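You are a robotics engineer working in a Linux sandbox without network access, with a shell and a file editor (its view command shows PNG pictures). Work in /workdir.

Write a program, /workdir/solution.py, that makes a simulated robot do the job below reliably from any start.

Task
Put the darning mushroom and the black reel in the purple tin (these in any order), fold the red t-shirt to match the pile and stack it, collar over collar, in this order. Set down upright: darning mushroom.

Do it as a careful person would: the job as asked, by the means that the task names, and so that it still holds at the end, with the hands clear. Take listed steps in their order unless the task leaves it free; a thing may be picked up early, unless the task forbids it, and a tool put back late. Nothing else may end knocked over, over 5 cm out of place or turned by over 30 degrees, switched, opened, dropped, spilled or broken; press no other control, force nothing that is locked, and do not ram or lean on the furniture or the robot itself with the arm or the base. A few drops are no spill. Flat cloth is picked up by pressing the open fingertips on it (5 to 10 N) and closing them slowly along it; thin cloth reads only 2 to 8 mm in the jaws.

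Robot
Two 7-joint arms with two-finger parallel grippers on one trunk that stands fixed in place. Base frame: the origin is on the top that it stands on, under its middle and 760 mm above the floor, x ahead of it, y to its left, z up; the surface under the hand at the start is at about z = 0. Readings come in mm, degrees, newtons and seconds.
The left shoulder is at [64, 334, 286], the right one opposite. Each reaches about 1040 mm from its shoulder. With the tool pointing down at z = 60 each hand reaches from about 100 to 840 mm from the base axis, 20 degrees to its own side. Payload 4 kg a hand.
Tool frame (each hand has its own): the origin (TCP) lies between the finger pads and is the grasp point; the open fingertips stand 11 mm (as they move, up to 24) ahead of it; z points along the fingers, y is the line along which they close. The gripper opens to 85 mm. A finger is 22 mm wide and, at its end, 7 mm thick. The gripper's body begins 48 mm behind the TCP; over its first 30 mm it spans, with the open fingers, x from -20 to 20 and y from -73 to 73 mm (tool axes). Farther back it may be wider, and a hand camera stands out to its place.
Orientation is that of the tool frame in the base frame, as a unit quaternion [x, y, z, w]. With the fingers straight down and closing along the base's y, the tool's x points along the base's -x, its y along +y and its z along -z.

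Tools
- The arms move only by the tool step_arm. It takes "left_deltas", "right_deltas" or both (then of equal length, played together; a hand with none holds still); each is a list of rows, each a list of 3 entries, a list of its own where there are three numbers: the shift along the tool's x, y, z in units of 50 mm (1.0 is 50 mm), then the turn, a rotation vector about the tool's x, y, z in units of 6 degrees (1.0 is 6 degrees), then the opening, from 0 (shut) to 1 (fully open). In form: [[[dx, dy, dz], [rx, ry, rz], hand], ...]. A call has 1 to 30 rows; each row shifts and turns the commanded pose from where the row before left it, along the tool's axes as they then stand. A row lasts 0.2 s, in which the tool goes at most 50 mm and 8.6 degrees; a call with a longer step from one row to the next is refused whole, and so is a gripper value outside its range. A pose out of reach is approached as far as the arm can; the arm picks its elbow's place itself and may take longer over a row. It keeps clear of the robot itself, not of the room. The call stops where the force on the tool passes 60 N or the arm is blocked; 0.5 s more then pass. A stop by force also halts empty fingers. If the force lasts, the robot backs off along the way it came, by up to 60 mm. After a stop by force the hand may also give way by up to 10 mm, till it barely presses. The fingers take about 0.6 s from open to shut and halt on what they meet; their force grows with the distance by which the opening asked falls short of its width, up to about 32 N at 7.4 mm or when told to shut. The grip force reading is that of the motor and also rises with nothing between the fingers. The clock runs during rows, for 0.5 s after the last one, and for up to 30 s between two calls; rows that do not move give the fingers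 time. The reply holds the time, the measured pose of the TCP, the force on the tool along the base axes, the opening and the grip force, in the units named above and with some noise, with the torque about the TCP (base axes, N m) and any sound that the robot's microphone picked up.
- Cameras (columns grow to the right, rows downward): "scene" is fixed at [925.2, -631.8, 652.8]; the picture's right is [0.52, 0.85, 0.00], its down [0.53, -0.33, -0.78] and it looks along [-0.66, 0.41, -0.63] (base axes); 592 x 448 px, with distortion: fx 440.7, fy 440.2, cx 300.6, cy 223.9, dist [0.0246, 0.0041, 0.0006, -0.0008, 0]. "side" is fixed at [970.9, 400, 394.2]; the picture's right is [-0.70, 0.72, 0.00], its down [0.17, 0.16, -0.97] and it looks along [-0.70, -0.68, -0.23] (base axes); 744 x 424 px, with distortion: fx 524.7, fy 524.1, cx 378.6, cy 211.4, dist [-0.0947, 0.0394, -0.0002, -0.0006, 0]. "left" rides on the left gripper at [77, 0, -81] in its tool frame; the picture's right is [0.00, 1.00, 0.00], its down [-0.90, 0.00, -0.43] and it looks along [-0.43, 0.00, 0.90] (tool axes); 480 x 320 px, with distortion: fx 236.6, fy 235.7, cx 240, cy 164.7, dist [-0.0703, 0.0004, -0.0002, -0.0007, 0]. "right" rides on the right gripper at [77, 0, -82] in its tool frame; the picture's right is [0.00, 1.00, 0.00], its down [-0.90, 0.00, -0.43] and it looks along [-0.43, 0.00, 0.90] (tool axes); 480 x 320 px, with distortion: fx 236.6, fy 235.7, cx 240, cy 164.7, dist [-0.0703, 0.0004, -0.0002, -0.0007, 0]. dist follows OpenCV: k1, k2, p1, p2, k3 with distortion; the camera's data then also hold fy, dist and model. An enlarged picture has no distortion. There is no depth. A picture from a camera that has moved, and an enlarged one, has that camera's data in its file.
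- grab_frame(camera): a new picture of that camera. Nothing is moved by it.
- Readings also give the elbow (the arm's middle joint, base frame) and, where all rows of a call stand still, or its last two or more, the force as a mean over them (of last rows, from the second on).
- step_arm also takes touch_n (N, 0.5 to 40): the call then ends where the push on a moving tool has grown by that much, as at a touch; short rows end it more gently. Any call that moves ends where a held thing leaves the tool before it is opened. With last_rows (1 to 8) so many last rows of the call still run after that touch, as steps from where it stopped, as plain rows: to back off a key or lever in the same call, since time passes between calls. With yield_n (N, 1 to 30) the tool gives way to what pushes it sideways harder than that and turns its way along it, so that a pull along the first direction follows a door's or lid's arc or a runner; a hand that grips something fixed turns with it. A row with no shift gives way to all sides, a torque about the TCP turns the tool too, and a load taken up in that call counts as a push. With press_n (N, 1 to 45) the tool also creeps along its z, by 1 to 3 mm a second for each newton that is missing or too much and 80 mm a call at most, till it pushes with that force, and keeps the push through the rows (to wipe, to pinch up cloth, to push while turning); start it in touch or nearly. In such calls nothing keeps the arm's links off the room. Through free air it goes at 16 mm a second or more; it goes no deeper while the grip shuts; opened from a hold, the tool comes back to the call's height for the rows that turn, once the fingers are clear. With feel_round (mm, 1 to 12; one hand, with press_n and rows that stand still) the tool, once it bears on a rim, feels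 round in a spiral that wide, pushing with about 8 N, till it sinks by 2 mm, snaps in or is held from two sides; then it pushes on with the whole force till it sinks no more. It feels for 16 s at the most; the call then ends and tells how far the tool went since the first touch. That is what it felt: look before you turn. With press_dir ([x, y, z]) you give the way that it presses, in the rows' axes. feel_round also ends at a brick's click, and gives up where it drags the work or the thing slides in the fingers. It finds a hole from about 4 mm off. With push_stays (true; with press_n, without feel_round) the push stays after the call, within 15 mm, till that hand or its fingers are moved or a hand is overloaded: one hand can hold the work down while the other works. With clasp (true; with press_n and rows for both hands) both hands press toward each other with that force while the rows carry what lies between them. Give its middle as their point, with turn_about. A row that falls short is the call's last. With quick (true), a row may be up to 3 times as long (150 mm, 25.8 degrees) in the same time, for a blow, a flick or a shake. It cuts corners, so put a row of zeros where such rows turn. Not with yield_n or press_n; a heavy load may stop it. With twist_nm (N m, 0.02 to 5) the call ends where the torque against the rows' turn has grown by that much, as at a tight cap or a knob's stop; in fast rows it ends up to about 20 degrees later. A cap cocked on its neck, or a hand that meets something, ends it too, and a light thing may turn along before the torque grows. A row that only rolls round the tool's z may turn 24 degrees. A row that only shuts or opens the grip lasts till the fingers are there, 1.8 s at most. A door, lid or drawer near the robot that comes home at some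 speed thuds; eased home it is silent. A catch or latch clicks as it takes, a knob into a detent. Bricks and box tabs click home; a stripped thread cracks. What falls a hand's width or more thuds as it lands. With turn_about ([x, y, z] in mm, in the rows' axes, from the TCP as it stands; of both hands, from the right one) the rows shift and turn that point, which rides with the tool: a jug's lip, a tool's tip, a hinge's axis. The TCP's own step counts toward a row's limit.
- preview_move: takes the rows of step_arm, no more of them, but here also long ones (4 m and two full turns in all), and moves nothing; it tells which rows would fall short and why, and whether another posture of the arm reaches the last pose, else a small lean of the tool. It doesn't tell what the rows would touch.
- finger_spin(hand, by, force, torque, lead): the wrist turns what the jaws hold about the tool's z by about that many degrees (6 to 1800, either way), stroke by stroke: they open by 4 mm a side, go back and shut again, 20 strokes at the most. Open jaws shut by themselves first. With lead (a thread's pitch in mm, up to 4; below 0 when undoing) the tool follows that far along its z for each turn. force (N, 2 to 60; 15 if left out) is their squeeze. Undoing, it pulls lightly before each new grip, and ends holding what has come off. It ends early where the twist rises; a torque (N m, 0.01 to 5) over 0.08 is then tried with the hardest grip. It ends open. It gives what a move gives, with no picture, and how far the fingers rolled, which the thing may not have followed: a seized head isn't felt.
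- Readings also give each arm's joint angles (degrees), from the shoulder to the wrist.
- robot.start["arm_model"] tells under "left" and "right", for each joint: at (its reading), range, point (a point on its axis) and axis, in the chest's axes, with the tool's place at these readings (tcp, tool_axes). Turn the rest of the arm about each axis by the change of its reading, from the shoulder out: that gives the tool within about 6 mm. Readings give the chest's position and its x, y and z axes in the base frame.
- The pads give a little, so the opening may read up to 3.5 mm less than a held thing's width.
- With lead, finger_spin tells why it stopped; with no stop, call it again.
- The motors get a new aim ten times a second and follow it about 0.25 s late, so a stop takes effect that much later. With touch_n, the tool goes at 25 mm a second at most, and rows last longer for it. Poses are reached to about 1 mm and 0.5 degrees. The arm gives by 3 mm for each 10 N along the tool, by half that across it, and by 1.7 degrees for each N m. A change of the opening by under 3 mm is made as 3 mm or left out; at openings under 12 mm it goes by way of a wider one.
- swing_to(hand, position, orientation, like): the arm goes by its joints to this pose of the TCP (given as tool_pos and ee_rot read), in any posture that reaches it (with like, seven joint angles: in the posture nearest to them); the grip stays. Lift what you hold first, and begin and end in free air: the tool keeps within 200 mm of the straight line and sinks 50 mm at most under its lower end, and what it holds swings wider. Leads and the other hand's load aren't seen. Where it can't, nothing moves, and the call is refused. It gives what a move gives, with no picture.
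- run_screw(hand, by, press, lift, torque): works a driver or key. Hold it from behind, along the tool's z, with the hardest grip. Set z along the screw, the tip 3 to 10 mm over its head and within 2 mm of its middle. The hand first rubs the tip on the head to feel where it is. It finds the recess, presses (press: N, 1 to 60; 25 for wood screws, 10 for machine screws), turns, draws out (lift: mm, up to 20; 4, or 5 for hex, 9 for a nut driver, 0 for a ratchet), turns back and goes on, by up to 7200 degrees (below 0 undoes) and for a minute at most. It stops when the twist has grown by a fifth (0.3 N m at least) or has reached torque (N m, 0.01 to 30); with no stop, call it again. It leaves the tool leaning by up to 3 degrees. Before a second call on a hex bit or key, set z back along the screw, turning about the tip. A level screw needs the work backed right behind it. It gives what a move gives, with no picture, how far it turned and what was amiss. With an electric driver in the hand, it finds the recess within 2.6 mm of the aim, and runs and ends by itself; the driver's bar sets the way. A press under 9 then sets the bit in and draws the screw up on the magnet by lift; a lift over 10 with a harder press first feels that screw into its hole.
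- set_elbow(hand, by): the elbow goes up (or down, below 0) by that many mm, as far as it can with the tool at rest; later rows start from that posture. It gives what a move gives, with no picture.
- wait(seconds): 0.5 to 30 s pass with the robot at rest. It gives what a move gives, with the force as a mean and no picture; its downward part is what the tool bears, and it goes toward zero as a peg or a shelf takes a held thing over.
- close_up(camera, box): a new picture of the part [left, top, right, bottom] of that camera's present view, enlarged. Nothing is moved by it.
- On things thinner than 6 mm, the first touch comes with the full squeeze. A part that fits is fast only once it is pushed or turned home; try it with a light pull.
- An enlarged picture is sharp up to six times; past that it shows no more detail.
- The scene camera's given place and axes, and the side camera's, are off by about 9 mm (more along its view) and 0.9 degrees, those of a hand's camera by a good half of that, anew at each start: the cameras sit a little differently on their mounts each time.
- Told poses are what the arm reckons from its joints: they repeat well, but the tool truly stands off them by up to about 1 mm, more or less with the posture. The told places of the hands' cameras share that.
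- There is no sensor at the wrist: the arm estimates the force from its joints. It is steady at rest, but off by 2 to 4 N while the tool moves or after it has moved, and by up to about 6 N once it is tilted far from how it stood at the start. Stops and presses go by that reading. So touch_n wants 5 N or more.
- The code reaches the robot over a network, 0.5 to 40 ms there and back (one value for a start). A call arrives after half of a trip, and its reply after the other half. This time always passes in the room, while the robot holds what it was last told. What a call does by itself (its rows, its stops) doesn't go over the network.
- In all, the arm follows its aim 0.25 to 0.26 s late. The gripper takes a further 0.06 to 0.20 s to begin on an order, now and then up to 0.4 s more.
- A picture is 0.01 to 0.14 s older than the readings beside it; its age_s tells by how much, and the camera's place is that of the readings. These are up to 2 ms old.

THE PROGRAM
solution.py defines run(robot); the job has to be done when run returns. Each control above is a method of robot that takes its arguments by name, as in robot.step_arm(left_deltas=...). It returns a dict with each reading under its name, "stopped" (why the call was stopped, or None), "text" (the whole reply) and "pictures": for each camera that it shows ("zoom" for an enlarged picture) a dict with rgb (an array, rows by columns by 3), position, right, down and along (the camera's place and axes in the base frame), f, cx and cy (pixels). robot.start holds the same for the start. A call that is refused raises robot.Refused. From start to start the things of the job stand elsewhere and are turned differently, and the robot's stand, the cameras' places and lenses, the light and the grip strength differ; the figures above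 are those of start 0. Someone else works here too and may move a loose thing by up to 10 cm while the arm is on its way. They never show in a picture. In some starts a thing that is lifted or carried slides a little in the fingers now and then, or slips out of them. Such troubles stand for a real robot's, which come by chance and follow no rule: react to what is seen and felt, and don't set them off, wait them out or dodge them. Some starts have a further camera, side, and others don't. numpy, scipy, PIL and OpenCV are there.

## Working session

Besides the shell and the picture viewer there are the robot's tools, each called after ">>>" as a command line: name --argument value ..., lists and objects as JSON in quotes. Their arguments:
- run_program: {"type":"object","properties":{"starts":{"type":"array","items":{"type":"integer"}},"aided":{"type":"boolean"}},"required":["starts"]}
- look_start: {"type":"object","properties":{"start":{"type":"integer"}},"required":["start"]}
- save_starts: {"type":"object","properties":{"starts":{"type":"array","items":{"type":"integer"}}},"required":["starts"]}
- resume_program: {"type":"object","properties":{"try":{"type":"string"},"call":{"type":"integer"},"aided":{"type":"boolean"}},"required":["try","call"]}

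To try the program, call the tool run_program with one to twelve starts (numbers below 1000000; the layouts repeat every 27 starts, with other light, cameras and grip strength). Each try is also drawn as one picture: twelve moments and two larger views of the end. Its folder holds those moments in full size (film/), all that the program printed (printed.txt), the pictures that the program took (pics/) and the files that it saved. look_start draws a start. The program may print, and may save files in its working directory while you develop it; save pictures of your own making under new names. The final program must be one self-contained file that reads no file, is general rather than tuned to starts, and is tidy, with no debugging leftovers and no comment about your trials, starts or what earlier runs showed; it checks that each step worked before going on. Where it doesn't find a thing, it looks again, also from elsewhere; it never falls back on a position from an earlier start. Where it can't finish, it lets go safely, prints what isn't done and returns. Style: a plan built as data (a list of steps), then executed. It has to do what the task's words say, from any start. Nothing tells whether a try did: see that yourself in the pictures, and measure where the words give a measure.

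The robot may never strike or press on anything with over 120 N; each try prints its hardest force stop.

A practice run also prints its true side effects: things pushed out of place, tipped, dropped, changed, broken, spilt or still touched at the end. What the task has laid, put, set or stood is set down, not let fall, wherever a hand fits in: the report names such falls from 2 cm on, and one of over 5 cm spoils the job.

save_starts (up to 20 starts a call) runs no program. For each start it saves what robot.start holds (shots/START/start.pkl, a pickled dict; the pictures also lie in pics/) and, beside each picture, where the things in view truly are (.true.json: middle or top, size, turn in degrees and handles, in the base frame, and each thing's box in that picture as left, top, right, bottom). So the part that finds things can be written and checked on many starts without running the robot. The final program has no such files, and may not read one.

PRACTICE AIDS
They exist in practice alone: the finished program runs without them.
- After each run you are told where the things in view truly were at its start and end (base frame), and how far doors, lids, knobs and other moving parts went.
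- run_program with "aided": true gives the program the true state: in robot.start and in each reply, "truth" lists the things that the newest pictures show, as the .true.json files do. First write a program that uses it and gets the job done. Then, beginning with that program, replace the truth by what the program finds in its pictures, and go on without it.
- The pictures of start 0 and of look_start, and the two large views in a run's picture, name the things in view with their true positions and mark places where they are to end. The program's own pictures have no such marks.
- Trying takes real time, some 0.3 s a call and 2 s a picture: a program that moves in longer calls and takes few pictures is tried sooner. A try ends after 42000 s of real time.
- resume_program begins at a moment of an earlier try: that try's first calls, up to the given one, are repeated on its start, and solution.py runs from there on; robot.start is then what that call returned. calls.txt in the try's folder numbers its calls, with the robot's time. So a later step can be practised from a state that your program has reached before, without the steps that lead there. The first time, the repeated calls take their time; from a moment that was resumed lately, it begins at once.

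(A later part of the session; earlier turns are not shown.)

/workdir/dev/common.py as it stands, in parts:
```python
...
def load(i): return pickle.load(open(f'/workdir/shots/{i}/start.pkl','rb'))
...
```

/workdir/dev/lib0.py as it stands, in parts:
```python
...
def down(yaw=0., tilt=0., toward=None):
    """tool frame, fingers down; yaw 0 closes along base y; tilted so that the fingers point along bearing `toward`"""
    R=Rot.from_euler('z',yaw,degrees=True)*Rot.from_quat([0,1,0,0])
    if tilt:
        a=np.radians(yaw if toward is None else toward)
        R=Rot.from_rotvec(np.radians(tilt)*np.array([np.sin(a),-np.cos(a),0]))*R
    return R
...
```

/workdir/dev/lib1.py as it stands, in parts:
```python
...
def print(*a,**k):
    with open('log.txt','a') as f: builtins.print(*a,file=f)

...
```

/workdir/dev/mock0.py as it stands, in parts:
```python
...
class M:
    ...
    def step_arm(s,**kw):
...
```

>>> resume_program --try "007_start23" --call 2

```text
start 23: the program ran to its end; ended at 17 s after 4 calls; force stops 0; side effects: none; picture: runs/008_start23/film.png
truly, at the start (base frame, mm): darning mushroom middle [157.0, 375.0, 41.0], turned 90.0 degrees; purple tin top [185.0, 245.0, 13.0], turned 90.0 degrees; black reel middle [223.0, 410.0, 29.0], turned 90.0 degrees; red t-shirt middle [330.0, -117.0, 35.0], its own corners (two of the hem, then the upper outer ends) [[337.0, -73.0, 1.0], [357.0, -123.0, 2.0], [339.0, -233.0, 1.0], [272.0, -77.0, 1.0]], the middle of its top edge [329.0, -146.0, 57.0], 18% lying open; folded yellow t-shirt middle [404.0, 280.0, 40.0], turned 91.0 degrees; wrist strap middle [224.0, 630.0, 2.0]; folded teal t-shirt middle [405.0, 288.0, 19.0], turned 89.0 degrees; white pile board middle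 [405.0, 285.0, 5.0], turned 90.0 degrees; charging cable plug middle [175.0, 648.0, 3.0], turned 126.0 degrees; purple tin middle [185.0, 245.0, 27.0], turned 90.0 degrees; power bank middle [139.0, 715.0, 12.0], turned 79.0 degrees; small work board middle [185.0, 300.0, 5.0], turned 90.0 degrees
truly, at the end (base frame, mm): darning mushroom middle [157.0, 375.0, 41.0], turned 90.0 degrees; purple tin top [185.0, 245.0, 13.0], turned 90.0 degrees; black reel middle [223.0, 410.0, 29.0], turned 90.0 degrees; red t-shirt middle [330.0, -117.0, 35.0], its own corners (two of the hem, then the upper outer ends) [[337.0, -73.0, 1.0], [357.0, -123.0, 2.0], [339.0, -233.0, 1.0], [272.0, -77.0, 1.0]], the middle of its top edge [329.0, -146.0, 57.0], 18% lying open; blue shorts middle [431.0, -541.0, 31.0], its own corners (two of the hem, then the upper outer ends) [[480.0, -557.0, 1.0], [438.0, -442.0, 1.0], [397.0, -490.0, 1.0], [400.0, -535.0, 1.0]], the middle of its top edge [338.0, -571.0, 5.0], 26% lying open
wall 01:43:58 ['arm_model', 'chest axes', 'chest position', "left joints allow a turn about the tool's z of", 'left_ee_rot', 'left_elbow', 'left_finger_force', 'left_finger_gap', 'left_ft_force', 'left_joint angles', 'left_tool_pos', 'left_wrist_torque', 'pictures', "right joints allow a turn about the tool's z of", 'right_ee_rot', 'right_elbow', 'right_finger_force', 'right_finger_gap', 'right_ft_force', 'right_joint angles', 'right_tool_pos', 'right_wrist_torque', 'stopped', 'text', 'time'] []
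{'stopped': None, 'text': 'every row is in reach', 'every row is in reach': '', 'pictures': {}}
{'stopped': None, 'text': 'every row is in reach', 'every row is in reach': '', 'pictures': {}}
time: 10.2
left_tool_pos: [342.0, -224.9, 226.0]
left_ee_rot: [0.999, 0.041, -0.001, 0.004]
left_ft_force: [-1.3, 0.4, 0.3]
left_wrist_torque: [0.08, -0.22, 0.05]
left_finger_gap: 39.2
left_finger_force: 0.0
left_joint angles: [54.4, 49.1, -22.9, 48.8, 17.0, 84.3, -76.1]
left_elbow: [248.9, 75.9, 562.9]
left hand out of reach, approached as far as the arm can: row 1
right_tool_pos: [481.4, -479.1, 301.1]
right_ee_rot: [0.986, -0.168, -0.002, 0.002]
right_ft_force: [1.9, 1.1, -0.1]
right_wrist_torque: [-0.41, 0.19, -0.09]
right_finger_gap: 85.3
right_finger_force: 0.0
right_joint angles: [13.0, 23.9, 49.1, 84.6, -17.8, 79.9, 17.4]
right_elbow: [232.1, -298.1, 669.2]
chest position: [0.0, -0.0, 285.6]
chest axes: [[1.0, 0.0, 0.0], [0.0, 1.0, 0.0], [0.0, 0.0, 1.0]]
time: 16.5
left_tool_pos: [342.0, -224.8, 226.0]
left_ee_rot: [0.999, 0.041, -0.001, 0.004]
left_ft_force: [-1.2, 0.6, -0.7]
left_wrist_torque: [0.06, -0.24, 0.05]
left_finger_gap: 39.2
left_finger_force: 0.0
left_joint angles: [54.3, 49.1, -22.9, 49.0, 17.0, 84.2, -76.1]
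left_elbow: [248.9, 75.9, 562.9]
right_tool_pos: [449.9, -399.9, 349.3]
right_ee_rot: [0.708, 0.707, -0.002, 0.001]
right_ft_force: [1.1, 0.9, -0.7]
right_wrist_torque: [-0.27, 0.04, -0.03]
right_finger_gap: 85.3
right_finger_force: 0.0
right_joint angles: [-58.2, 27.8, -76.6, 84.0, 27.2, 89.3, 72.7]
right_elbow: [152.0, -497.0, 661.1]
chest position: [0.0, -0.0, 285.6]
chest axes: [[1.0, 0.0, 0.0], [0.0, 1.0, 0.0], [0.0, 0.0, 1.0]]
wall 01:44:16
```

>>> resume_program --try "007_start16" --call 2

```text
start 16: the program ran to its end; ended at 17 s after 4 calls; force stops 0; side effects: none; picture: runs/009_start16/film.png
truly, at the start (base frame, mm): darning mushroom middle [157.0, 375.0, 41.0], turned 90.0 degrees; purple tin top [185.0, 245.0, 13.0], turned 90.0 degrees; black reel middle [223.0, 410.0, 29.0], turned 90.0 degrees; red t-shirt middle [330.0, -117.0, 35.0], its own corners (two of the hem, then the upper outer ends) [[337.0, -73.0, 1.0], [357.0, -123.0, 2.0], [340.0, -232.0, 1.0], [272.0, -77.0, 1.0]], the middle of its top edge [330.0, -146.0, 57.0], 18% lying open; folded yellow t-shirt middle [404.0, 280.0, 40.0], turned 91.0 degrees; wrist strap middle [224.0, 630.0, 2.0]; folded teal t-shirt middle [405.0, 289.0, 19.0], turned 89.0 degrees; white pile board middle [405.0, 285.0, 5.0], turned 90.0 degrees; purple tin middle [185.0, 245.0, 27.0], turned 90.0 degrees; charging cable plug middle [175.0, 648.0, 3.0], turned 126.0 degrees; power bank middle [139.0, 715.0, 12.0], turned 80.0 degrees; small work board middle [185.0, 300.0, 5.0], turned 90.0 degrees
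truly, at the end (base frame, mm): darning mushroom middle [157.0, 375.0, 41.0], turned 90.0 degrees; purple tin top [185.0, 245.0, 13.0], turned 90.0 degrees; black reel middle [223.0, 410.0, 29.0], turned 90.0 degrees; red t-shirt middle [330.0, -117.0, 35.0], its own corners (two of the hem, then the upper outer ends) [[337.0, -73.0, 1.0], [357.0, -123.0, 2.0], [340.0, -232.0, 1.0], [272.0, -77.0, 1.0]], the middle of its top edge [330.0, -146.0, 57.0], 18% lying open; blue shorts middle [431.0, -541.0, 31.0], its own corners (two of the hem, then the upper outer ends) [[480.0, -557.0, 1.0], [438.0, -441.0, 1.0], [397.0, -490.0, 1.0], [400.0, -534.0, 1.0]], the middle of its top edge [338.0, -571.0, 5.0], 26% lying open
wall 01:45:45 ['arm_model', 'chest axes', 'chest position', "left joints allow a turn about the tool's z of", 'left_ee_rot', 'left_elbow', 'left_finger_force', 'left_finger_gap', 'left_ft_force', 'left_joint angles', 'left_tool_pos', 'left_wrist_torque', 'pictures', "right joints allow a turn about the tool's z of", 'right_ee_rot', 'right_elbow', 'right_finger_force', 'right_finger_gap', 'right_ft_force', 'right_joint angles', 'right_tool_pos', 'right_wrist_torque', 'stopped', 'text', 'time'] []
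{'stopped': None, 'text': 'every row is in reach', 'every row is in reach': '', 'pictures': {}}
{'stopped': None, 'text': 'every row is in reach', 'every row is in reach': '', 'pictures': {}}
time: 10.3
left_tool_pos: [341.3, -223.7, 224.9]
left_ee_rot: [0.999, 0.043, 0.001, 0.002]
left_ft_force: [1.4, -2.0, 0.0]
left_wrist_torque: [0.14, 0.22, -0.09]
left_finger_gap: 39.0
left_finger_force: 0.0
left_joint angles: [59.5, 47.4, -9.0, 49.8, 6.7, 82.9, -71.3]
left_elbow: [222.1, 66.0, 570.8]
left hand out of reach, approached as far as the arm can: row 1
right_tool_pos: [481.9, -478.9, 300.6]
right_ee_rot: [0.986, -0.168, 0.0, 0.002]
right_ft_force: [-0.1, 1.8, 1.2]
right_wrist_torque: [-0.41, -0.04, 0.0]
right_finger_gap: 85.1
right_finger_force: 0.1
right_joint angles: [13.7, 24.0, 50.2, 84.9, -18.4, 79.7, 18.0]
right_elbow: [232.9, -295.9, 668.0]
chest position: [-0.1, 0.1, 285.8]
chest axes: [[1.0, 0.0, 0.0], [0.0, 1.0, 0.0], [0.0, 0.0, 1.0]]
time: 17.4
left_tool_pos: [341.0, -223.4, 225.0]
left_ee_rot: [0.999, 0.043, 0.001, 0.002]
left_ft_force: [1.5, -1.9, -0.1]
left_wrist_torque: [0.12, 0.25, -0.08]
left_finger_gap: 39.0
left_finger_force: 0.0
left_joint angles: [59.5, 47.5, -9.1, 49.8, 6.7, 82.9, -71.4]
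left_elbow: [222.1, 66.0, 570.8]
right_tool_pos: [449.6, -400.3, 350.1]
right_ee_rot: [0.707, 0.707, -0.002, -0.001]
right_ft_force: [0.7, 0.5, -0.6]
right_wrist_torque: [-0.08, 0.17, -0.04]
right_finger_gap: 85.1
right_finger_force: 0.1
right_joint angles: [-58.2, 27.8, -76.5, 83.9, 27.0, 89.4, 73.1]
right_elbow: [152.1, -497.0, 661.1]
chest position: [-0.1, 0.1, 285.8]
chest axes: [[1.0, 0.0, 0.0], [0.0, 1.0, 0.0], [0.0, 0.0, 1.0]]
wall 01:46:05
```

```bash
cd /workdir/dev; cat kin.py; python3 - <<'E'
import json,numpy as np
from common import *
for i in range(27):
    T={}
    for c in('scene','side','left','right'):
        for t in json.load(open(f'/workdir/shots/{i}/pics/000_{c}.true.json'))['things']: T.setdefault(t['name'],t)
    B=i in(0,3,4,8,9,12,13,14,15,17,18,19,20,24,25,26)
    def D(p):
        p=np.array(p[:2],float)
        if B: p=p-[353,-495]; c=np.sqrt(.5); p=np.array([c*p[0]+c*p[1],-c*p[0]+c*p[1]])
        if i==11: p=p+[0,200]
        return p.round().astype(int).tolist()
    def f(n):
        t=T.get(n)
        if not t: return '-'
        return f"{D(t.get('centre') or t.get('middle') or t.get('top'))}/{round(t.get('yaw_deg',t.get('turn',0))-45*B)}"
    if i==0: print(T['folded yellow t-shirt'])
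    print(i,'B' if B else 'A',*[f(n) for n in('folded yellow t-shirt','white pile board','purple tin','small work board','darning mushroom','black reel','red t-shirt','blue shorts')])
E
python3 - <<'E'
import pickle,numpy as np,cv2
from PIL import Image
a=pickle.load(open('/workdir/runs/007_start16/p014_spread_scene.pkl','rb'))['rgb'][0:200,280:520]
b=pickle.load(open('/workdir/runs/007_start5/p014_spread_scene.pkl','rb'))['rgb'][100:300,80:320]
c=pickle.load(open('/workdir/runs/007_start5/p033_flat_scene.pkl','rb'))['rgb'][60:260,150:390]
im=np.hstack([a,b,c]); im=(255*(im/255.)**.6).astype('u1')
Image.fromarray(cv2.resize(im,None,fx=2.2,fy=2.2,interpolation=cv2.INTER_CUBIC)).save('/workdir/view/a.png')
E
```

```text
import numpy as np
from scipy.spatial.transform import Rotation as Rot
def rodr(a,t):
    K=np.array([[0,-a[2],a[1]],[a[2],0,-a[0]],[-a[1],a[0],0]]); return np.eye(3)+np.sin(t)*K+(1-np.cos(t))*K@K
class Arm:
    def __init__(s,start,h):
        m=start['arm_model'][h]; c=np.array(start['chest position'])
        s.q0=np.radians(m['at']); s.lim=np.radians(m['range']); s.pt=np.array(m['point'])+c; s.ax=np.array(m['axis']); s.ax/=np.linalg.norm(s.ax,axis=1)[:,None]
        s.tcp=np.array(m['tcp'])+c; s.R0=Rot.from_matrix(np.array(m['tool_axes']).T).as_matrix()
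    def fk(s,q):
        R=np.eye(3); t=np.zeros(3); P=[];A=[]
        for i in range(7):
            P.append(R@s.pt[i]+t); A.append(R@s.ax[i])
            Q=rodr(s.ax[i],q[i]-s.q0[i]); t=t+R@(s.pt[i]-Q@s.pt[i]); R=R@Q
        return R@s.tcp+t,R@s.R0,np.array(P),np.array(A)
    def ik(s,p,R,q,n=60):
        q=q.copy()
        for it in range(n):
            x,X,P,A=s.fk(q); e=np.r_[(p-x)/300,Rot.from_matrix(R@X.T).as_rotvec()]
            J=np.vstack([np.cross(A,x-P).T/300,A.T]); Ji=J.T@np.linalg.inv(J@J.T+1e-3*np.eye(6))
            mid=s.lim.mean(1); half=(s.lim[:,1]-s.lim[:,0])/2
            g=-0.05*((q-mid)/half)**5; g[2]-=0.03*q[2]
            d=Ji@e+(np.eye(7)-Ji@J)@g; d*=min(1,.3/np.abs(d).max()); q=np.clip(q+d,s.lim[:,0]+.03,s.lim[:,1]-.03)
        x,X,P,A=s.fk(q)
        return q,np.linalg.norm(p-x),np.degrees(Rot.from_matrix(R@X.T).magnitude())
if __name__=='__main__':
    from common import *
    np.set_printoptions(precision=1,suppress=True)
    s=load(1)
    for h in('left','right'):
        a=Arm(s,h); x,X,P,A=a.fk(np.zeros(7)); print(h,x,X,P,A,sep='\n')
{'name': 'folded yellow t-shirt', 'centre': [441.0, -11.0, 40.0], 'size': [189.0, 229.0, 21.0], 'yaw': 136.0, 'tilt': 0, 'foot_top_z': [30.0, 51.0], 'box': [368, 201, 474, 264]}
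0 B [404, 280]/-45 [405, 285]/-45 [185, 245]/-45 - [157, 375]/-45 [223, 410]/-45 [327, -139]/-45 -
1 A [404, 280]/0 [405, 285]/0 [185, 245]/0 [185, 300]/0 [157, 375]/0 [223, 410]/0 [333, -121]/0 -
2 A [405, 260]/0 [406, 265]/0 [185, 245]/0 [185, 300]/0 [157, 375]/0 [223, 410]/0 [327, -139]/0 -
3 B [410, 279]/-45 [412, 284]/-45 [177, 180]/-45 [180, 235]/-45 [155, 312]/-45 [222, 344]/-45 [333, -121]/-45 -
4 B [407, 307]/-45 [409, 313]/-45 [185, 245]/-45 [185, 300]/-45 [157, 375]/-45 [223, 410]/-45 [327, -139]/-45 -
5 A [404, 280]/0 [405, 285]/0 [185, 245]/0 - [157, 375]/0 [223, 410]/0 [333, -121]/0 -
6 A [404, 280]/0 [405, 285]/0 [185, 245]/0 [185, 300]/0 [157, 375]/0 [223, 410]/0 [330, -143]/0 -
7 A [404, 280]/0 [405, 285]/0 [185, 245]/0 [185, 300]/0 [157, 375]/0 [223, 410]/0 [333, -121]/0 -
8 B [409, 281]/-45 [410, 286]/-45 [185, 245]/-45 [185, 300]/-45 [157, 375]/-45 [223, 410]/-45 [330, -144]/-45 -
9 B [412, 295]/-45 [413, 300]/-45 [185, 245]/-45 - [157, 375]/-45 [223, 410]/-45 [330, -144]/-45 -
10 A [404, 280]/0 [405, 285]/0 [185, 245]/0 [185, 300]/0 [157, 375]/0 [223, 410]/0 [327, -139]/0 -
11 A [410, 273]/0 [411, 278]/0 [177, 245]/0 [179, 300]/0 [153, 376]/0 [221, 409]/0 [331, -143]/0 -
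12 B [404, 280]/-45 [405, 285]/-45 [172, 196]/-45 [176, 251]/-45 [155, 327]/-45 [223, 356]/-45 [327, -139]/-45 -
13 B [412, 286]/-45 [414, 291]/-45 [185, 245]/-45 - [157, 375]/-45 [223, 410]/-45 [330, -144]/-45 -
14 B [404, 280]/-45 [405, 285]/-45 [185, 245]/-45 [185, 300]/-45 [157, 375]/-45 [223, 410]/-45 [330, -144]/-45 -
15 B [407, 325]/-45 [409, 331]/-45 [182, 235]/-45 [182, 291]/-45 [153, 365]/-45 [217, 401]/-45 [333, -121]/-45 -
16 A [404, 280]/0 [405, 285]/0 [185, 245]/0 [185, 300]/0 [157, 375]/0 [223, 410]/0 [330, -117]/0 -
17 B [404, 280]/-45 [405, 285]/-45 [185, 245]/-45 [185, 300]/-45 [157, 375]/-45 [223, 410]/-45 [330, -117]/-45 -
18 B [406, 294]/-45 [407, 299]/-45 [165, 218]/-45 - [152, 350]/-45 [222, 378]/-45 [327, -139]/-45 -
19 B [404, 280]/-45 - [185, 245]/-45 - [157, 375]/-45 [223, 410]/-45 [330, -144]/-45 -
20 B [407, 270]/-45 [408, 275]/-45 [185, 245]/-45 [185, 300]/-45 [157, 375]/-45 [223, 410]/-45 [327, -139]/-45 -
21 A [404, 280]/0 [405, 285]/0 [185, 245]/0 [185, 300]/0 [157, 375]/0 [223, 410]/0 [333, -121]/0 -
22 A [404, 280]/0 [405, 285]/0 [185, 245]/0 [185, 300]/0 [157, 375]/0 [223, 410]/0 [330, -117]/0 -
23 A [404, 280]/0 [405, 285]/0 [185, 245]/0 [185, 300]/0 [157, 375]/0 [223, 410]/0 [330, -117]/0 -
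24 B [404, 280]/-45 [405, 285]/-45 [185, 245]/-45 - [157, 375]/-45 [223, 410]/-45 [330, -144]/-45 -
25 B [404, 280]/-45 [405, 285]/-45 [172, 234]/-45 - [154, 366]/-45 [222, 396]/-45 [327, -139]/-45 -
26 B [404, 280]/-45 [405, 285]/-45 [185, 245]/-45 - [157, 375]/-45 [223, 410]/-45 [327, -139]/-45 -
```

View /workdir/view/a.png

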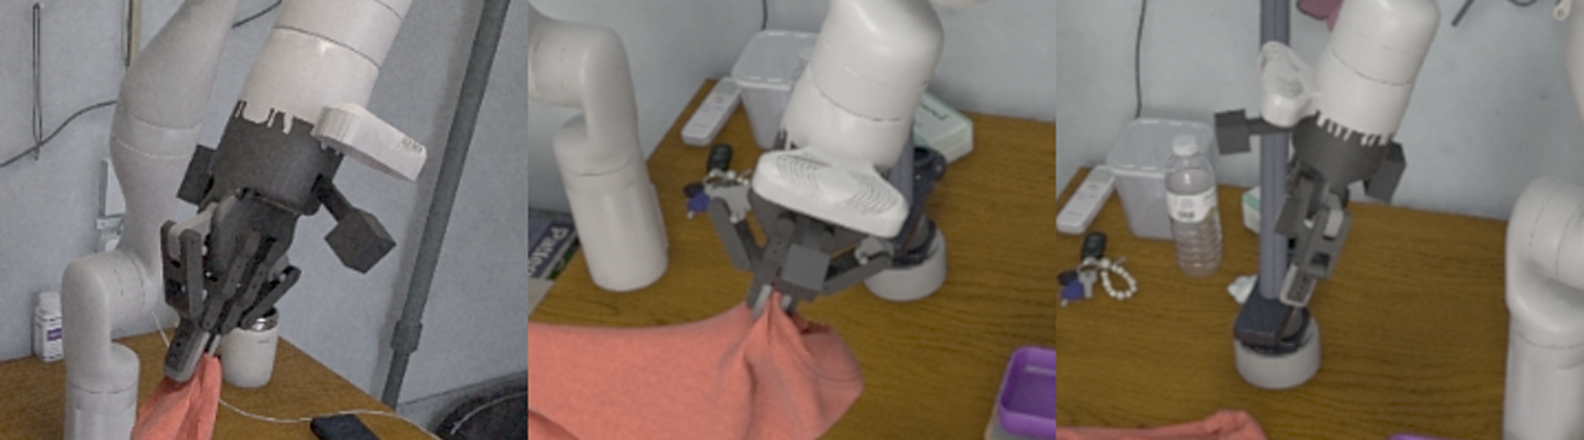

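```bash
cd /workdir/dev; python3 - <<'E'
import pickle,glob,numpy as np,cv2
from PIL import Image
fs=[]
for i in (1,2,5,6,7,10,16,21,22,23): fs+=glob.glob(f'../runs/007_start{i}/*diag_left.pkl')+glob.glob(f'../runs/007_start{i}/*diag_right.pkl')+glob.glob(f'../runs/007_start{i}/*diag_scene.pkl')
def feats(rgb):
    f=cv2.GaussianBlur(rgb.astype('f4'),(0,0),.8)+3; L=np.log(f); return L[...,0]-L[...,1],L[...,1]-L[...,2],f.max(-1)
H=[]
for f in fs:
    a,b,v=feats(pickle.load(open(f,'rb'))['rgb'])
    m=(a>.45)&(b<.35)&(v>50); w=(a>.2)&(b>.7)&(v>40)
    print(f.split('/')[2][4:],f[-9:-4],'red a',np.percentile(a[m],[2,50,98]).round(2),'b',np.percentile(b[m],[2,50,98]).round(2),'v',np.percentile(v[m],[2,50]).round(),'| wood a',np.percentile(a[w],[50,98]).round(2),'b',np.percentile(b[w],[10,50]).round(2))
E
```

```text
start1 _left red a [0.46 0.71 0.8 ] b [-1.22  0.07  0.11] v [ 66. 123.] | wood a [0.33 0.37] b [0.98 1.2 ]
start1 right red a [0.56 0.73 0.84] b [0.02 0.07 0.12] v [ 64. 115.] | wood a [0.34 0.39] b [1.08 1.26]
start1 scene red a [0.5  0.76 0.84] b [-1.15  0.09  0.14] v [ 78. 127.] | wood a [0.41 0.46] b [0.82 1.14]
start2 _left red a [0.48 0.82 0.91] b [-1.03  0.18  0.22] v [ 54. 116.] | wood a [0.44 0.52] b [0.99 1.27]
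start2 right red a [0.57 0.79 0.92] b [0.1  0.16 0.23] v [ 54. 106.] | wood a [0.41 0.46] b [1.16 1.43]
start2 scene red a [0.5  0.84 0.93] b [-1.13  0.18  0.23] v [ 53. 109.] | wood a [0.47 0.53] b [1.13 1.34]
start5 _left red a [0.51 0.83 0.95] b [-1.07  0.16  0.2 ] v [ 65. 128.] | wood a [0.46 0.49] b [1.09 1.3 ]
start5 right red a [0.66 0.87 1.08] b [0.13 0.2  0.28] v [58. 90.] | wood a [0.49 0.54] b [1.27 1.5 ]
start5 scene red a [0.5  0.79 0.9 ] b [-1.04  0.18  0.24] v [ 63. 105.] | wood a [0.45 0.5 ] b [1.13 1.36]
start6 _left red a [0.51 0.82 0.95] b [-1.05  0.2   0.26] v [ 55. 116.] | wood a [0.45 0.52] b [1.16 1.47]
start6 right red a [0.6  0.8  0.91] b [0.1  0.17 0.24] v [ 62. 122.] | wood a [0.43 0.49] b [1.2  1.45]
start6 scene red a [0.52 0.81 0.9 ] b [-1.11  0.18  0.23] v [ 68. 121.] | wood a [0.45 0.53] b [0.99 1.35]
start7 _left red a [0.49 0.83 0.92] b [-1.02  0.2   0.25] v [55. 99.] | wood a [0.45 0.5 ] b [1.11 1.51]
start7 right red a [0.63 0.88 1.02] b [0.15 0.23 0.3 ] v [55. 97.] | wood a [0.5  0.56] b [1.27 1.55]
start7 scene red a [0.49 0.81 0.94] b [-1.18  0.18  0.25] v [ 56. 102.] | wood a [0.46 0.53] b [0.92 1.46]
start10 _left red a [0.5  0.82 1.  ] b [-1.09  0.17  0.23] v [ 52. 106.] | wood a [0.46 0.5 ] b [1.21 1.47]
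start10 right red a [0.58 0.83 1.1 ] b [0.13 0.2  0.28] v [ 55. 113.] | wood a [0.46 0.51] b [1.28 1.57]
start10 scene red a [0.51 0.81 0.94] b [-1.17  0.19  0.25] v [ 56. 120.] | wood a [0.46 0.52] b [0.91 1.26]
start16 _left red a [0.53 0.84 0.9 ] b [-1.02  0.17  0.24] v [ 63. 125.] | wood a [0.46 0.55] b [1.13 1.44]
start16 right red a [0.69 0.83 0.88] b [0.09 0.16 0.22] v [ 94. 142.] | wood a [0.46 0.53] b [1.19 1.41]
start16 scene red a [0.54 0.85 0.9 ] b [-1.04  0.18  0.22] v [ 74. 132.] | wood a [0.48 0.57] b [0.8 1.2]
start21 _left red a [0.54 0.86 0.9 ] b [-1.04  0.17  0.2 ] v [ 58. 144.] | wood a [0.48 0.52] b [1.1  1.41]
start21 right red a [0.68 0.84 0.88] b [0.12 0.17 0.19] v [ 65. 135.] | wood a [0.47 0.5 ] b [1.27 1.51]
start21 scene red a [0.56 0.82 0.86] b [-1.16  0.16  0.18] v [ 65. 126.] | wood a [0.43 0.48] b [0.94 1.27]
start22 _left red a [0.48 0.78 0.89] b [-1.14  0.1   0.16] v [54. 98.] | wood a [0.43 0.49] b [1.03 1.36]
start22 right red a [0.56 0.79 0.94] b [0.06 0.13 0.21] v [52. 96.] | wood a [0.42 0.48] b [1.19 1.43]
start22 scene red a [0.47 0.74 0.84] b [-1.17  0.13  0.19] v [ 62. 117.] | wood a [0.42 0.48] b [0.81 1.17]
start23 _left red a [0.48 0.79 0.84] b [-0.93  0.16  0.2 ] v [59. 99.] | wood a [0.4  0.45] b [1.1  1.33]
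start23 right red a [0.66 0.82 0.89] b [0.12 0.18 0.23] v [57. 88.] | wood a [0.44 0.48] b [1.16 1.38]
start23 scene red a [0.52 0.75 0.82] b [-1.13  0.15  0.2 ] v [61. 94.] | wood a [0.38 0.47] b [0.78 1.08]
```

```bash
mkdir -p /workdir/src; cd /workdir/src; python3 - <<'E'
import pickle,numpy as np
np.set_printoptions(precision=2,suppress=True)
s=pickle.load(open('/workdir/shots/1/start.pkl','rb'))
for h in('left','right'): print(np.array(s['arm_model'][h]['point'])[:2],s['arm_model'][h]['range'])
E
cat > a_base.py <<'E'
"""Put the darning mushroom and the black reel in the purple tin, then fold the red t-shirt onto the pile.

Lengths are in mm and angles in degrees, in the robot's base frame. A hand's pose is the vector
(x, y, z, yaw, tilt_x, tilt_y, opening): the place of its shut fingertips, the heading of its camera
side, and the lean of its fingers from straight down.
"""
import itertools
from dataclasses import dataclass, replace

import cv2
import numpy as np
from scipy import ndimage, optimize
from scipy.spatial.transform import Rotation

HANDS = ("left", "right")
YAW, TILT, GAP = 3, slice(4, 6), 6
OPEN = 85.0


class Trouble(Exception):
    """A step did not go as planned."""


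# ---------------------------------------------------------------- geometry

def wrap(angle, period=360):
    return (angle + period / 2) % period - period / 2


def norm(v):
    return np.linalg.norm(v, axis=-1)


def unit(v):
    v = np.asarray(v, float)
    return v / np.maximum(norm(v), 1e-9)[..., None]


def dot(a, b):
    return np.sum(a * b, axis=-1)


def heading(v):
    return np.degrees(np.arctan2(v[..., 1], v[..., 0]))


def toward(angle):
    return np.stack([np.cos(np.radians(angle)), np.sin(np.radians(angle))], -1)


def left_of(v):
    return np.stack([-v[..., 1], v[..., 0]], -1)


def over(value, scale):
    """A penalty that is zero up to 0 and reaches one at the scale."""
    return (np.maximum(value, 0) / scale) ** 2


@dataclass
class Frame:
    """A place and a direction on the table; origin and axis may also be arrays of many."""
    origin: np.ndarray
    axis: np.ndarray

    def at(self, along, across=0.0):
        return self.origin + along * self.axis + across * left_of(self.axis)

    def local(self, points):
        offset = points - self.origin
        return np.stack([dot(offset, self.axis), dot(offset, left_of(self.axis))], -1)


class Sheet:
    """A square raster on a level plane, with rows along x and columns along y."""

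    def __init__(self, centre, half, step):
        self.corner, self.step = np.asarray(centre[:2], float) - half, step
        ticks = np.arange(0, 2 * half + step, step)
        self.points = self.corner + np.stack(np.meshgrid(ticks, ticks, indexing="ij"), -1)

    def read(self, image, points):
        index = np.rint((points - self.corner) / self.step).astype(int).clip(0, len(image) - 1)
        return image[index[..., 0], index[..., 1]]

    def fill(self, polygon):
        image = np.zeros(self.points.shape[:2], np.uint8)
        corners = (np.asarray(polygon) - self.corner)[:, ::-1] / self.step
        return cv2.fillPoly(image, [np.rint(corners * 16).astype(np.int32)], 1, shift=4) > 0

    def distance(self, mask):
        """Distance from the mask, negative inside it."""
        def depth(m):
            return cv2.distanceTransform(m.astype(np.uint8), cv2.DIST_L2, 5).clip(0, 1e4)
        return (depth(~mask) - depth(mask) + np.where(mask, 0.5, -0.5)) * self.step

    def outline(self, mask):
        contours = cv2.findContours(mask.astype(np.uint8), cv2.RETR_EXTERNAL, cv2.CHAIN_APPROX_NONE)[0]
        return self.corner + self.step * max(contours, key=len)[:, 0, ::-1]

    def area(self, mask):
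        return mask.sum() * self.step ** 2


E
cat > b_arms.py <<'E'
# ---------------------------------------------------------------- the arms

UPPER_ARM, FOREARM, WRIST_TO_TCP, FINGERTIP = 421.0, 314.0, 310.0, 24.0
HAND_BALLS = np.array([
    (0, 0, 5, 16), (0, 0, -28, 26), (0, 42, -60, 28), (0, -42, -60, 28), (0, 0, -100, 42), (80, 0, -92, 25),
    (-50, 0, -112, 20), (56, 26, -152, 26), (56, -26, -152, 26), (0, 0, -155, 46), (0, 0, -210, 46),
    (0, 0, -260, 50), (0, 0, -310, 58)], float)
FOREARM_BALLS = np.array([(0.22, 52), (0.48, 58), (0.74, 68), (1.0, 80)])
UPPER_BALLS = np.array([(0.0, 60), (0.27, 60), (0.52, 66), (0.76, 72)])
RADII = np.r_[HAND_BALLS[:, 3], FOREARM_BALLS[:, 1], UPPER_BALLS[:, 1]]
ANY_TILT = np.array([t for t in itertools.product(np.arange(-77.0, 78, 7), repeat=2) if np.hypot(*t) < 80])
FEASIBLE = 4.0


def tool_axes(yaw, tilts):
    tilts = np.atleast_2d(tilts)
    lean = Rotation.from_rotvec(np.c_[tilts[:, 1], -tilts[:, 0], np.zeros(len(tilts))], degrees=True)
    c, s = toward(yaw)
    return lean.as_matrix() @ np.array([[c, s, 0], [s, -c, 0], [0, 0, -1]])


def axes_of(pose):
    return tool_axes(pose[YAW], pose[TILT])[0]


def tcp_of(pose):
    return pose[:3] - FINGERTIP * axes_of(pose)[:, 2]


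def finger_length(gap):
    """How far the fingertips stand ahead of the TCP at this opening."""
    return FINGERTIP - 57 * (1 - np.sqrt(1 - ((gap / 2 - 5) / 57) ** 2))


def moved(pose, by=(0.0, 0.0), up=0.0, gap=None):
    return np.r_[pose[:2] + by, pose[2] + up, pose[3:6], pose[GAP] if gap is None else gap]


@dataclass
class Aim:
    """Where a hand has to be; its tilt is left to the planner, which keeps it near the liked one."""
    point: np.ndarray
    yaw: float
    gap: float = 0.0
    liked: tuple = (0.0, 0.0)
    tilts: np.ndarray = None


class Planner:
    """Rates and chooses hand poses by the reach of the arms and by the room around them."""

    def __init__(self, start):
        self.shoulder = {}
        for hand in HANDS:
            joints = np.array(start["arm_model"][hand]["point"]) + start["chest position"]
            self.shoulder[hand] = np.r_[joints[0, :2], joints[1, 2]]
        self.columns = [(s[:2], 50.0, s[2] + 50) for s in self.shoulder.values()]
        self.columns += [(np.zeros(2), 60.0, 135.0), (np.zeros(2), 25.0, 1500.0)]
        self.heights = None
        self.radii, self.levels = np.arange(10.0, 1300, 10), np.arange(0.0, 601, 50)
        radial = np.c_[np.arange(-45.0, 71, 5), np.zeros(24)]
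        spots = np.stack(np.meshgrid(self.radii, [0.0], self.levels, indexing="ij"), -1)[:, 0, :, None]
        strain = self.posture(np.r_[0, 0, self.shoulder["left"][2]], spots, tool_axes(0, radial), 0)[0]
        self.reach_table = (strain + (radial[:, 0] / 50) ** 2).min(-1)

    @staticmethod
    def posture(shoulder, point, axes, yaw):
        """Strain, elbow and wrist of an arm that holds its elbow up."""
        fingers = axes[..., 2]
        wrist = point - (FINGERTIP + WRIST_TO_TCP) * fingers
        span = wrist - shoulder
        length, radius = norm(span), norm(span[..., :2])
        out = unit(span * [1, 1, 0])
        reach = length.clip(120, UPPER_ARM + FOREARM - 1)
        rise = np.arctan2(span[..., 2], radius) + np.arccos(
            (UPPER_ARM ** 2 + reach ** 2 - FOREARM ** 2) / (2 * UPPER_ARM * reach))
        elbow = shoulder + UPPER_ARM * (np.cos(rise)[..., None] * out + np.sin(rise)[..., None] * [0, 0, 1])
        forearm = unit(wrist - elbow)
        hinge = unit(np.cross(forearm, fingers))
        bend = np.degrees(np.arccos(dot(forearm, fingers).clip(-1, 1)))
        swing = np.degrees(np.arccos(dot(hinge, np.cross([0, 0, 1], out)).clip(-1, 1)))
        roll = np.degrees(np.arctan2(dot(axes[..., 0], hinge), dot(axes[..., 0], np.cross(fingers, hinge))))
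        turn = yaw - heading(span)
        roll = np.abs(turn + wrap(roll - turn))
        strain = (over(length - 680, 22) + over(305 - length, 25) + over(200 - radius, 80) + over(bend - 100, 8)
                  + over(30 - bend, 12) + over(swing - 50, 25) + over(roll - 140, 13))
        return strain, elbow, wrist

    def reach(self, hand, points, z):
        """A quick rating of many places for one hand."""
        column = self.reach_table[:, np.abs(self.levels - z).argmin()]
        cost = np.interp(norm(points - self.shoulder[hand][:2]), self.radii, column)
        return cost + over(125 - norm(points), 25)

    def bearing(self, hand, point):
        return heading(np.asarray(point)[:2] - self.shoulder[hand][:2])

    def options(self, hand, aim):
        """Tilts for an aim, with the balls that make up the arm and the cost of each."""
        tilts = ANY_TILT if aim.tilts is None else np.atleast_2d(aim.tilts)
        axes, shoulder = tool_axes(aim.yaw, tilts), self.shoulder[hand]
        cost, elbow, wrist = self.posture(shoulder, aim.point, axes, aim.yaw)
        balls = np.concatenate([
            aim.point + (HAND_BALLS[:, :3] - [0, 0, FINGERTIP]) @ axes.transpose(0, 2, 1),
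            wrist[:, None] + FOREARM_BALLS[:, :1] * (elbow - wrist)[:, None],
            shoulder + UPPER_BALLS[:, :1] * (elbow - shoulder)[:, None]], 1)
        outer, radii = balls[:, :len(HAND_BALLS) + 2], RADII[:len(HAND_BALLS) + 2]
        for centre, radius, top in self.columns:
            room = np.hypot((norm(outer[..., :2] - centre) - radius).clip(0), (outer[..., 2] - top).clip(0))
            cost = cost + over(30 - (room - radii).min(1), 10)
        floor = self.heights(outer[:, 2:, :2]) if self.heights else 0
        cost = cost + over(10 - (outer[:, 2:, 2] - radii[2:] - floor).min(1), 6)
        return tilts, balls, cost + (norm(tilts - aim.liked) / 50) ** 2

    @staticmethod
    def clash(balls, others):
        squares = dot(balls, balls)[..., None] + dot(others, others) - 2 * balls @ others.T
        room = np.sqrt(squares.clip(0)) - RADII[:, None] - RADII
        return over(42 - room.min((1, 2)), 13)

    def balls(self, hand, pose):
        return self.options(hand, Aim(pose[:3], pose[YAW], tilts=pose[TILT]))[1][0]

    def fit(self, aims, standing=None):
        """Poses for the aimed hands and their cost, with any other hand standing where it is."""
        options = {hand: self.options(hand, aim) for hand, aim in aims.items()}
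        pick = {hand: option[2].argmin() for hand, option in options.items()}
        balls = {hand: self.balls(hand, pose) for hand, pose in (standing or {}).items() if hand not in aims}
        balls.update({hand: options[hand][1][pick[hand]] for hand in aims})
        clash = self.clash(balls["left"][None], balls["right"])[0] if len(balls) == 2 else 0.0
        for weight in (0.03, 0.2, 1.0) if clash > 0.05 else ():
            for hand, (_, shapes, cost) in options.items():
                clashes = self.clash(shapes, balls[HANDS[hand == "left"]])
                pick[hand] = (cost + weight * clashes).argmin()
                balls[hand], clash = shapes[pick[hand]], clashes[pick[hand]]
        poses = {h: np.r_[aim.point, aim.yaw, options[h][0][pick[h]], aim.gap] for h, aim in aims.items()}
        return poses, clash + sum(options[hand][2][pick[hand]] for hand in aims)

    def fit_path(self, path, standing=None):
        fits = [self.fit(aims, standing) for aims in path]
        return [poses for poses, _ in fits], max(cost for _, cost in fits)

    def rate_way(self, start, end):
        """The worst cost along the straight way between two sets of poses, their tilts being free of cost."""
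        costs = []
        for share in (0.2, 0.4, 0.6, 0.8, 1.0):
            poses = {hand: start[hand] + share * (end.get(hand, start[hand]) - start[hand]) for hand in start}
            costs.append(self.fit({h: Aim(p[:3], p[YAW], liked=p[TILT], tilts=p[TILT]) for h, p in poses.items()})[1])
        return max(costs)


class Arms:
    """Moves the hands through poses and tells when they do not get there."""

    def __init__(self, robot, planner):
        self.robot, self.planner, self.reply = robot, planner, robot.start
        self.pose = {}
        self.accept_measured()

    def measured(self, hand, near_yaw=None):
        axes = Rotation.from_quat(self.reply[hand + "_ee_rot"]).as_matrix()
        point = self.reply[hand + "_tool_pos"] + FINGERTIP * axes[:, 2]
        tilt = unit(axes[:2, 2]) * np.degrees(np.arccos(np.clip(-axes[2, 2], -1, 1)))
        yaw = -heading(axes[:, 0] @ tool_axes(0, tilt)[0])
        near_yaw = self.planner.bearing(hand, point) if near_yaw is None else near_yaw
        return np.r_[point, near_yaw + wrap(yaw - near_yaw), tilt, self.gap(hand)]

    def accept_measured(self):
        for hand in HANDS:
            old = self.pose.get(hand)
            pose = self.measured(hand, None if old is None else old[YAW])
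            self.pose[hand] = pose if old is None else moved(pose, gap=old[GAP])

    def gap(self, hand):
        return float(self.reply[hand + "_finger_gap"])

    def force(self, hand):
        return np.array(self.reply[hand + "_ft_force"], float)

    def now(self, hand):
        return moved(self.measured(hand, self.pose[hand][YAW]), gap=self.pose[hand][GAP])

    @staticmethod
    def row(before, after):
        axes = axes_of(before)
        return ((tcp_of(after) - tcp_of(before)) @ axes,
                Rotation.from_matrix(axes.T @ axes_of(after)).as_rotvec(degrees=True))

    def move(self, *waypoints, step=46.0, rows=1, slack=25.0, **options):
        """Runs through waypoints ({hand: pose}); returns False if a touch that was asked for ended it."""
        hands = [hand for hand in HANDS if any(hand in waypoint for waypoint in waypoints)]
        track = [{hand: self.now(hand) for hand in hands}]
        for waypoint in waypoints:
            start = track[-1]
            end = {**start, **waypoint}
            count = rows
            while True:
                leg = [{h: start[h] + (end[h] - start[h]) * k / count for h in hands} for k in range(count + 1)]
                steps = [self.row(a[h], b[h]) for a, b in zip(leg, leg[1:]) for h in hands]
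                excess = max(max(norm(shift) / step, norm(turn) / 8.2) for shift, turn in steps)
                if excess <= 1:
                    break
                count = max(count + 1, int(count * excess))
            track += leg[1:]
        calls = -(-(len(track) - 1) // 30)
        for part in np.array_split(np.array(track[1:]), calls):
            self.send(list(part), options)
            if self.reply["stopped"]:
                self.accept_measured()
                if "touch_n" in options:
                    return False
                raise Trouble(self.reply["stopped"])
            if max(norm(self.now(hand)[:3] - self.pose[hand][:3]) for hand in hands) > slack:
                self.accept_measured()
                raise Trouble("a hand did not reach its pose")
        return True

    def send(self, track, options):
        deltas = {}
        for hand in track[0]:
            poses = [self.now(hand)] + [poses[hand] for poses in track]
            deltas[hand + "_deltas"] = [
                [list(shift / max(50.0, norm(shift) * 1.004)), list(turn / max(6.0, norm(turn) / 1.425)),
                 float(np.clip(after[GAP] / OPEN, 0, 1))]
                for (shift, turn), after in zip(map(self.row, poses, poses[1:]), poses[1:])]
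            self.pose[hand] = poses[-1]
        self.reply = self.robot.step_arm(**deltas, **options)


E
cat > c_sight.py <<'E'
# ---------------------------------------------------------------- sight

class View:
    """A picture with its camera; `hidden` marks the pixels that the robot itself covers."""

    def __init__(self, picture):
        self.rgb = picture["rgb"]
        self.position = np.array(picture["position"], float)
        self.axes = np.array([picture[name] for name in ("right", "down", "along")], float)
        self.focal = np.array([picture["f"], picture.get("fy", picture["f"])], float)
        self.centre = np.array([picture["cx"], picture["cy"]], float)
        self.lens = np.array(picture.get("dist") if picture.get("dist") is not None else np.zeros(5), float)
        self.hidden = np.zeros(self.rgb.shape[:2], np.uint8)

    def project(self, points):
        """Pixels of points, far outside the picture for those that the lens does not see."""
        local = (points - self.position) @ self.axes.T
        depth = np.maximum(local[..., 2], 1.0)
        x, y = local[..., 0] / depth, local[..., 1] / depth
        square = np.minimum(x * x + y * y, 2.5)
        k1, k2, p1, p2, k3 = self.lens
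        scale = 1 + square * (k1 + square * (k2 + square * k3))
        bent = np.stack([x * scale + 2 * p1 * x * y + p2 * (square + 2 * x * x),
                         y * scale + p1 * (square + 2 * y * y) + 2 * p2 * x * y], -1)
        return (bent * self.focal + self.centre).clip(-4000, 4000)

    def cast(self, pixels, z):
        """Where the rays through these pixels meet the level z."""
        matrix = np.array([[self.focal[0], 0, self.centre[0]], [0, self.focal[1], self.centre[1]], [0, 0, 1]])
        flat = cv2.undistortPoints(np.reshape(pixels, (-1, 1, 2)).astype(float), matrix, self.lens)[:, 0]
        rays = np.c_[flat, np.ones(len(flat))] @ self.axes
        points = self.position + rays * ((z - self.position[2]) / np.minimum(rays[:, 2], -0.02))[:, None]
        return points[:, :2].reshape(np.shape(pixels))

    def hide_balls(self, balls, radii):
        for ball, radius in zip(balls, radii):
            depth = (ball - self.position) @ self.axes[2]
            if depth > radius + 10:
                size = self.focal[0] * radius * norm(ball - self.position) / depth ** 2
                cv2.circle(self.hidden, tuple(int(v) for v in self.project(ball)), int(size) + 2, 1, -1)

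    def hide_fingers(self, pose):
        half, tip = pose[GAP] / 2, finger_length(pose[GAP])
        for side in (1, -1):
            corners = np.array([(x * width, side * y, z) for x in (1, -1) for width, y, z in (
                (14, half - 3, tip + 4), (14, half + 12, tip + 4), (15, half - 3, tip - 42),
                (17, half + 24, tip - 36), (22, 0, -52), (22, 76, -45), (22, 76, -75), (22, 0, -75))])
            pixels = self.project(tcp_of(pose) + corners @ axes_of(pose).T)
            cv2.fillConvexPoly(self.hidden, cv2.convexHull(pixels.astype(np.int32)), 1)

    def from_above(self, sheet, z):
        """The picture laid on the level z, and where that level is in sight."""
        pixels = self.project(np.dstack([sheet.points, np.full(sheet.points.shape[:2], z)])).astype(np.float32)
        seen = cv2.remap(1 - self.hidden, pixels, None, cv2.INTER_NEAREST, borderValue=0) > 0
        return cv2.remap(self.rgb, pixels, None, cv2.INTER_LINEAR, borderMode=cv2.BORDER_REPLICATE), seen

    def slant(self, point):
        """How far off a place is, reckoned worse the flatter the camera sees it."""
        offset = np.r_[point[:2], 0] - self.position
        return norm(offset) ** 3 / offset[2] ** 2


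def tints(rgb):
    """Log ratios red to green and green to blue, and the brightness."""
    smooth = cv2.GaussianBlur(rgb.astype(np.float32), (0, 0), 0.8) + 3
    log = np.log(smooth)
    return log[..., 0] - log[..., 1], log[..., 1] - log[..., 2], smooth.max(-1)


def is_red(rgb):
    warm, yellow, bright = tints(rgb)
    return (warm > 0.48) & (yellow > -0.2) & (yellow < 0.5) & (bright > 28)


def largest(mask):
    labels, count = ndimage.label(mask)
    return labels == 1 + np.bincount(labels.ravel())[1:].argmax() if count else mask


def tidy(mask, size=3):
    return cv2.morphologyEx(mask.astype(np.uint8), cv2.MORPH_OPEN, np.ones((size, size), np.uint8)) > 0


def silhouette(views, sheet, z, colour, near, margin=12.0):
    """The shape of that colour on the level z: by the best view, filled in and trimmed by the others."""
    mask = np.zeros(sheet.points.shape[:2], bool)
    known, refuted = mask.copy(), mask.copy()
    for rank, view in enumerate(sorted(views, key=lambda view: view.slant(near))):
        rgb, seen = view.from_above(sheet, z)
        match = colour(rgb) & seen
        mask |= match & ~known
        known |= seen
        if rank == 1:
            refuted = sheet.distance(match | ~seen) > margin
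    return ndimage.binary_fill_holes(largest(tidy(mask & ~refuted))), known


E
cat > d_shirt.py <<'E'
# ---------------------------------------------------------------- the shirt

# Landmarks of one half of the flat shirt: along it from the hem, and across from its middle.
HEM, ARMPIT, CUFF_FOOT, CUFF_TOP, SHOULDER, NECK = (0, 155), (260, 155), (243, 191), (305, 245), (365, 162), (408, 57)
HALF_PATTERN = np.array([HEM, ARMPIT, CUFF_FOOT, CUFF_TOP, SHOULDER, NECK, (394, 28)], float)
PATTERN = np.r_[HALF_PATTERN, HALF_PATTERN[::-1] * [1, -1]]
PATTERN_SHEET = Sheet((200, 0), 520, 2.0)
PATTERN_MASK = PATTERN_SHEET.fill(PATTERN)
PATTERN_DISTANCE = PATTERN_SHEET.distance(PATTERN_MASK)
PATTERN_MIDDLE = PATTERN_SHEET.points[PATTERN_MASK].mean(0)[0]


@dataclass
class Tip:
    """A place on the cloth's outline; `share` is how much of the ground around it is cloth."""
    point: np.ndarray
    inward: np.ndarray
    share: float = 0.25


class Cloth:
    """The shirt as seen from above."""

    def __init__(self, sheet, mask):
        self.sheet, self.mask = sheet, mask
        self.points = sheet.points[mask]
        self.centre = self.points.mean(0)
        self.outline = sheet.outline(mask)
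        self.spread = sheet.area(mask) / PATTERN_SHEET.area(PATTERN_MASK)

    def tip_at(self, point, radius=35.0):
        around = self.points[norm(self.points - point) < radius]
        return Tip(point, unit(around.mean(0) - point), len(around) * self.sheet.step ** 2 / (np.pi * radius ** 2))

    def tips(self):
        """The corners of the outline, the sharpest first."""
        size = int(35 / self.sheet.step)
        disc = cv2.getStructuringElement(cv2.MORPH_ELLIPSE, (2 * size + 1,) * 2).astype(np.float32)
        share = self.sheet.read(cv2.filter2D(self.mask.astype(np.float32), -1, disc / disc.sum()), self.outline)
        tips = []
        for index in np.argsort(share):
            if share[index] < 0.45 and all(norm(self.outline[index] - tip.point) > 45 for tip in tips):
                tips.append(self.tip_at(self.outline[index]))
        return tips

    def extreme(self, near, outward, radius):
        """The outermost point in this direction within the radius, or None."""
        close = self.outline[norm(self.outline - near) < radius]
        if len(close) == 0:
            return None
        score = close @ outward
        return close[score > score.max() - 2].mean(0)

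    def fit_pattern(self):
        """The frame in which the flat shirt explains the outline best, and the misfit."""
        points = self.outline[::max(1, len(self.outline) // 140)]

        def misfit(origin, angle):
            frame = Frame(origin[..., None, :], toward(angle))
            distance = PATTERN_SHEET.read(PATTERN_DISTANCE, frame.local(points))
            return np.where(distance > 0, np.minimum(distance, 45) / 12, np.minimum(-distance, 18) / 18).mean(-1)

        shifts = np.array(list(itertools.product(np.arange(-72.0, 73, 9), repeat=2)))
        found = []
        for angle in np.arange(0.0, 360, 5):
            origins = self.centre + shifts - PATTERN_MIDDLE * toward(angle)
            costs = misfit(origins, angle)
            found.append((costs.min(), np.r_[origins[costs.argmin()], angle]))
        fits = [optimize.minimize(lambda p: misfit(p[:2], p[2]), guess, method="Nelder-Mead", options={
            "initial_simplex": guess + np.r_[np.zeros((1, 3)), np.diag([6.0, 6.0, 2.0])], "xatol": 0.3, "fatol": 1e-3})
            for _, guess in sorted(found, key=lambda item: item[0])[:4]]
        best = min(fits, key=lambda fit: fit.fun)
        return Frame(best.x[:2], toward(best.x[2])), best.fun


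E
cat > /workdir/dev/t_see.py <<'E'
import sys,pickle,glob,time
src=''.join(open(f'/workdir/src/{n}.py').read() for n in('a_base','b_arms','c_sight','d_shirt')); exec(src)
from PIL import Image
P=Planner(pickle.load(open('/workdir/shots/1/start.pkl','rb')))
def view(f):
    p=pickle.load(open(f,'rb')); v=View(p); cam=f.split('_')[-1][:-4]
    for h,q in p['q'].items():
        q=q.copy(); q[:3]+=24*axes_of(q)[:,2]
        if h==cam: v.hide_fingers(q); v.hide_balls(P.balls(h,q)[13:],RADII[13:]*.8)
        else: v.hide_balls(P.balls(h,q),RADII)
    return v
ims=[]
for tag in sys.argv[1:]:
  for i in (1,2,5,6,7,10,16,21,22,23):
    vs=[view(sorted(glob.glob(f'/workdir/runs/007_start{i}/*_{tag}_{c}.pkl'))[0]) for c in('left','right','scene')]
    sh=Sheet((340,-110),330,2.); t=time.time(); m,k=silhouette(vs,sh,5,is_red,np.array([330,-110.])); c=Cloth(sh,m); t1=time.time(); fr,mis=c.fit_pattern(); t2=time.time(); tips=c.tips()
    im,seen=min(vs,key=lambda v:v.slant(np.array([330,-110.]))).from_above(sh,5); im=(255*(im/255.)**.7).astype('u1'); im[~seen]//=2
    px=lambda p:np.rint((p-sh.corner)/2)[...,::-1].astype(np.int32)
    cv2.polylines(im,[px(c.outline)],True,(255,255,0),1); cv2.polylines(im,[px(np.array([fr.at(*p) for p in PATTERN]))],True,(0,255,255),1)
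    for tp in tips: cv2.line(im,px(tp.point),px(tp.point+20*tp.inward),(0,255,0),2); cv2.putText(im,f'{tp.share*100:.0f}',px(tp.point-14*tp.inward)-[8,-4],0,.4,(255,255,255),1)
    cv2.putText(im,f'{i} {tag} s{c.spread:.2f} m{mis:.2f}',(3,14),0,.5,(255,255,0),1); ims.append(im)
print(t1-t,t2-t1)
Image.fromarray(np.vstack([np.hstack(ims[i:i+5]) for i in range(0,len(ims),5)])).save('/workdir/view/a.png')
E
cd ../dev; python3 t_see.py line diag
```

```text
[[  60.   330.  -128.3]
 [  62.8  334.6    0. ]] [[-175.0, 175.0], [-126.0, 126.0], [-175.0, 175.0], [2.0, 145.0], [-175.0, 175.0], [-117.0, 117.0], [-175.0, 175.0]]
[[  60.  -330.  -128.3]
 [  64.1 -333.5    0. ]] [[-175.0, 175.0], [-126.0, 126.0], [-175.0, 175.0], [2.0, 145.0], [-175.0, 175.0], [-117.0, 117.0], [-175.0, 175.0]]
0.037077903747558594 0.21570324897766113
```

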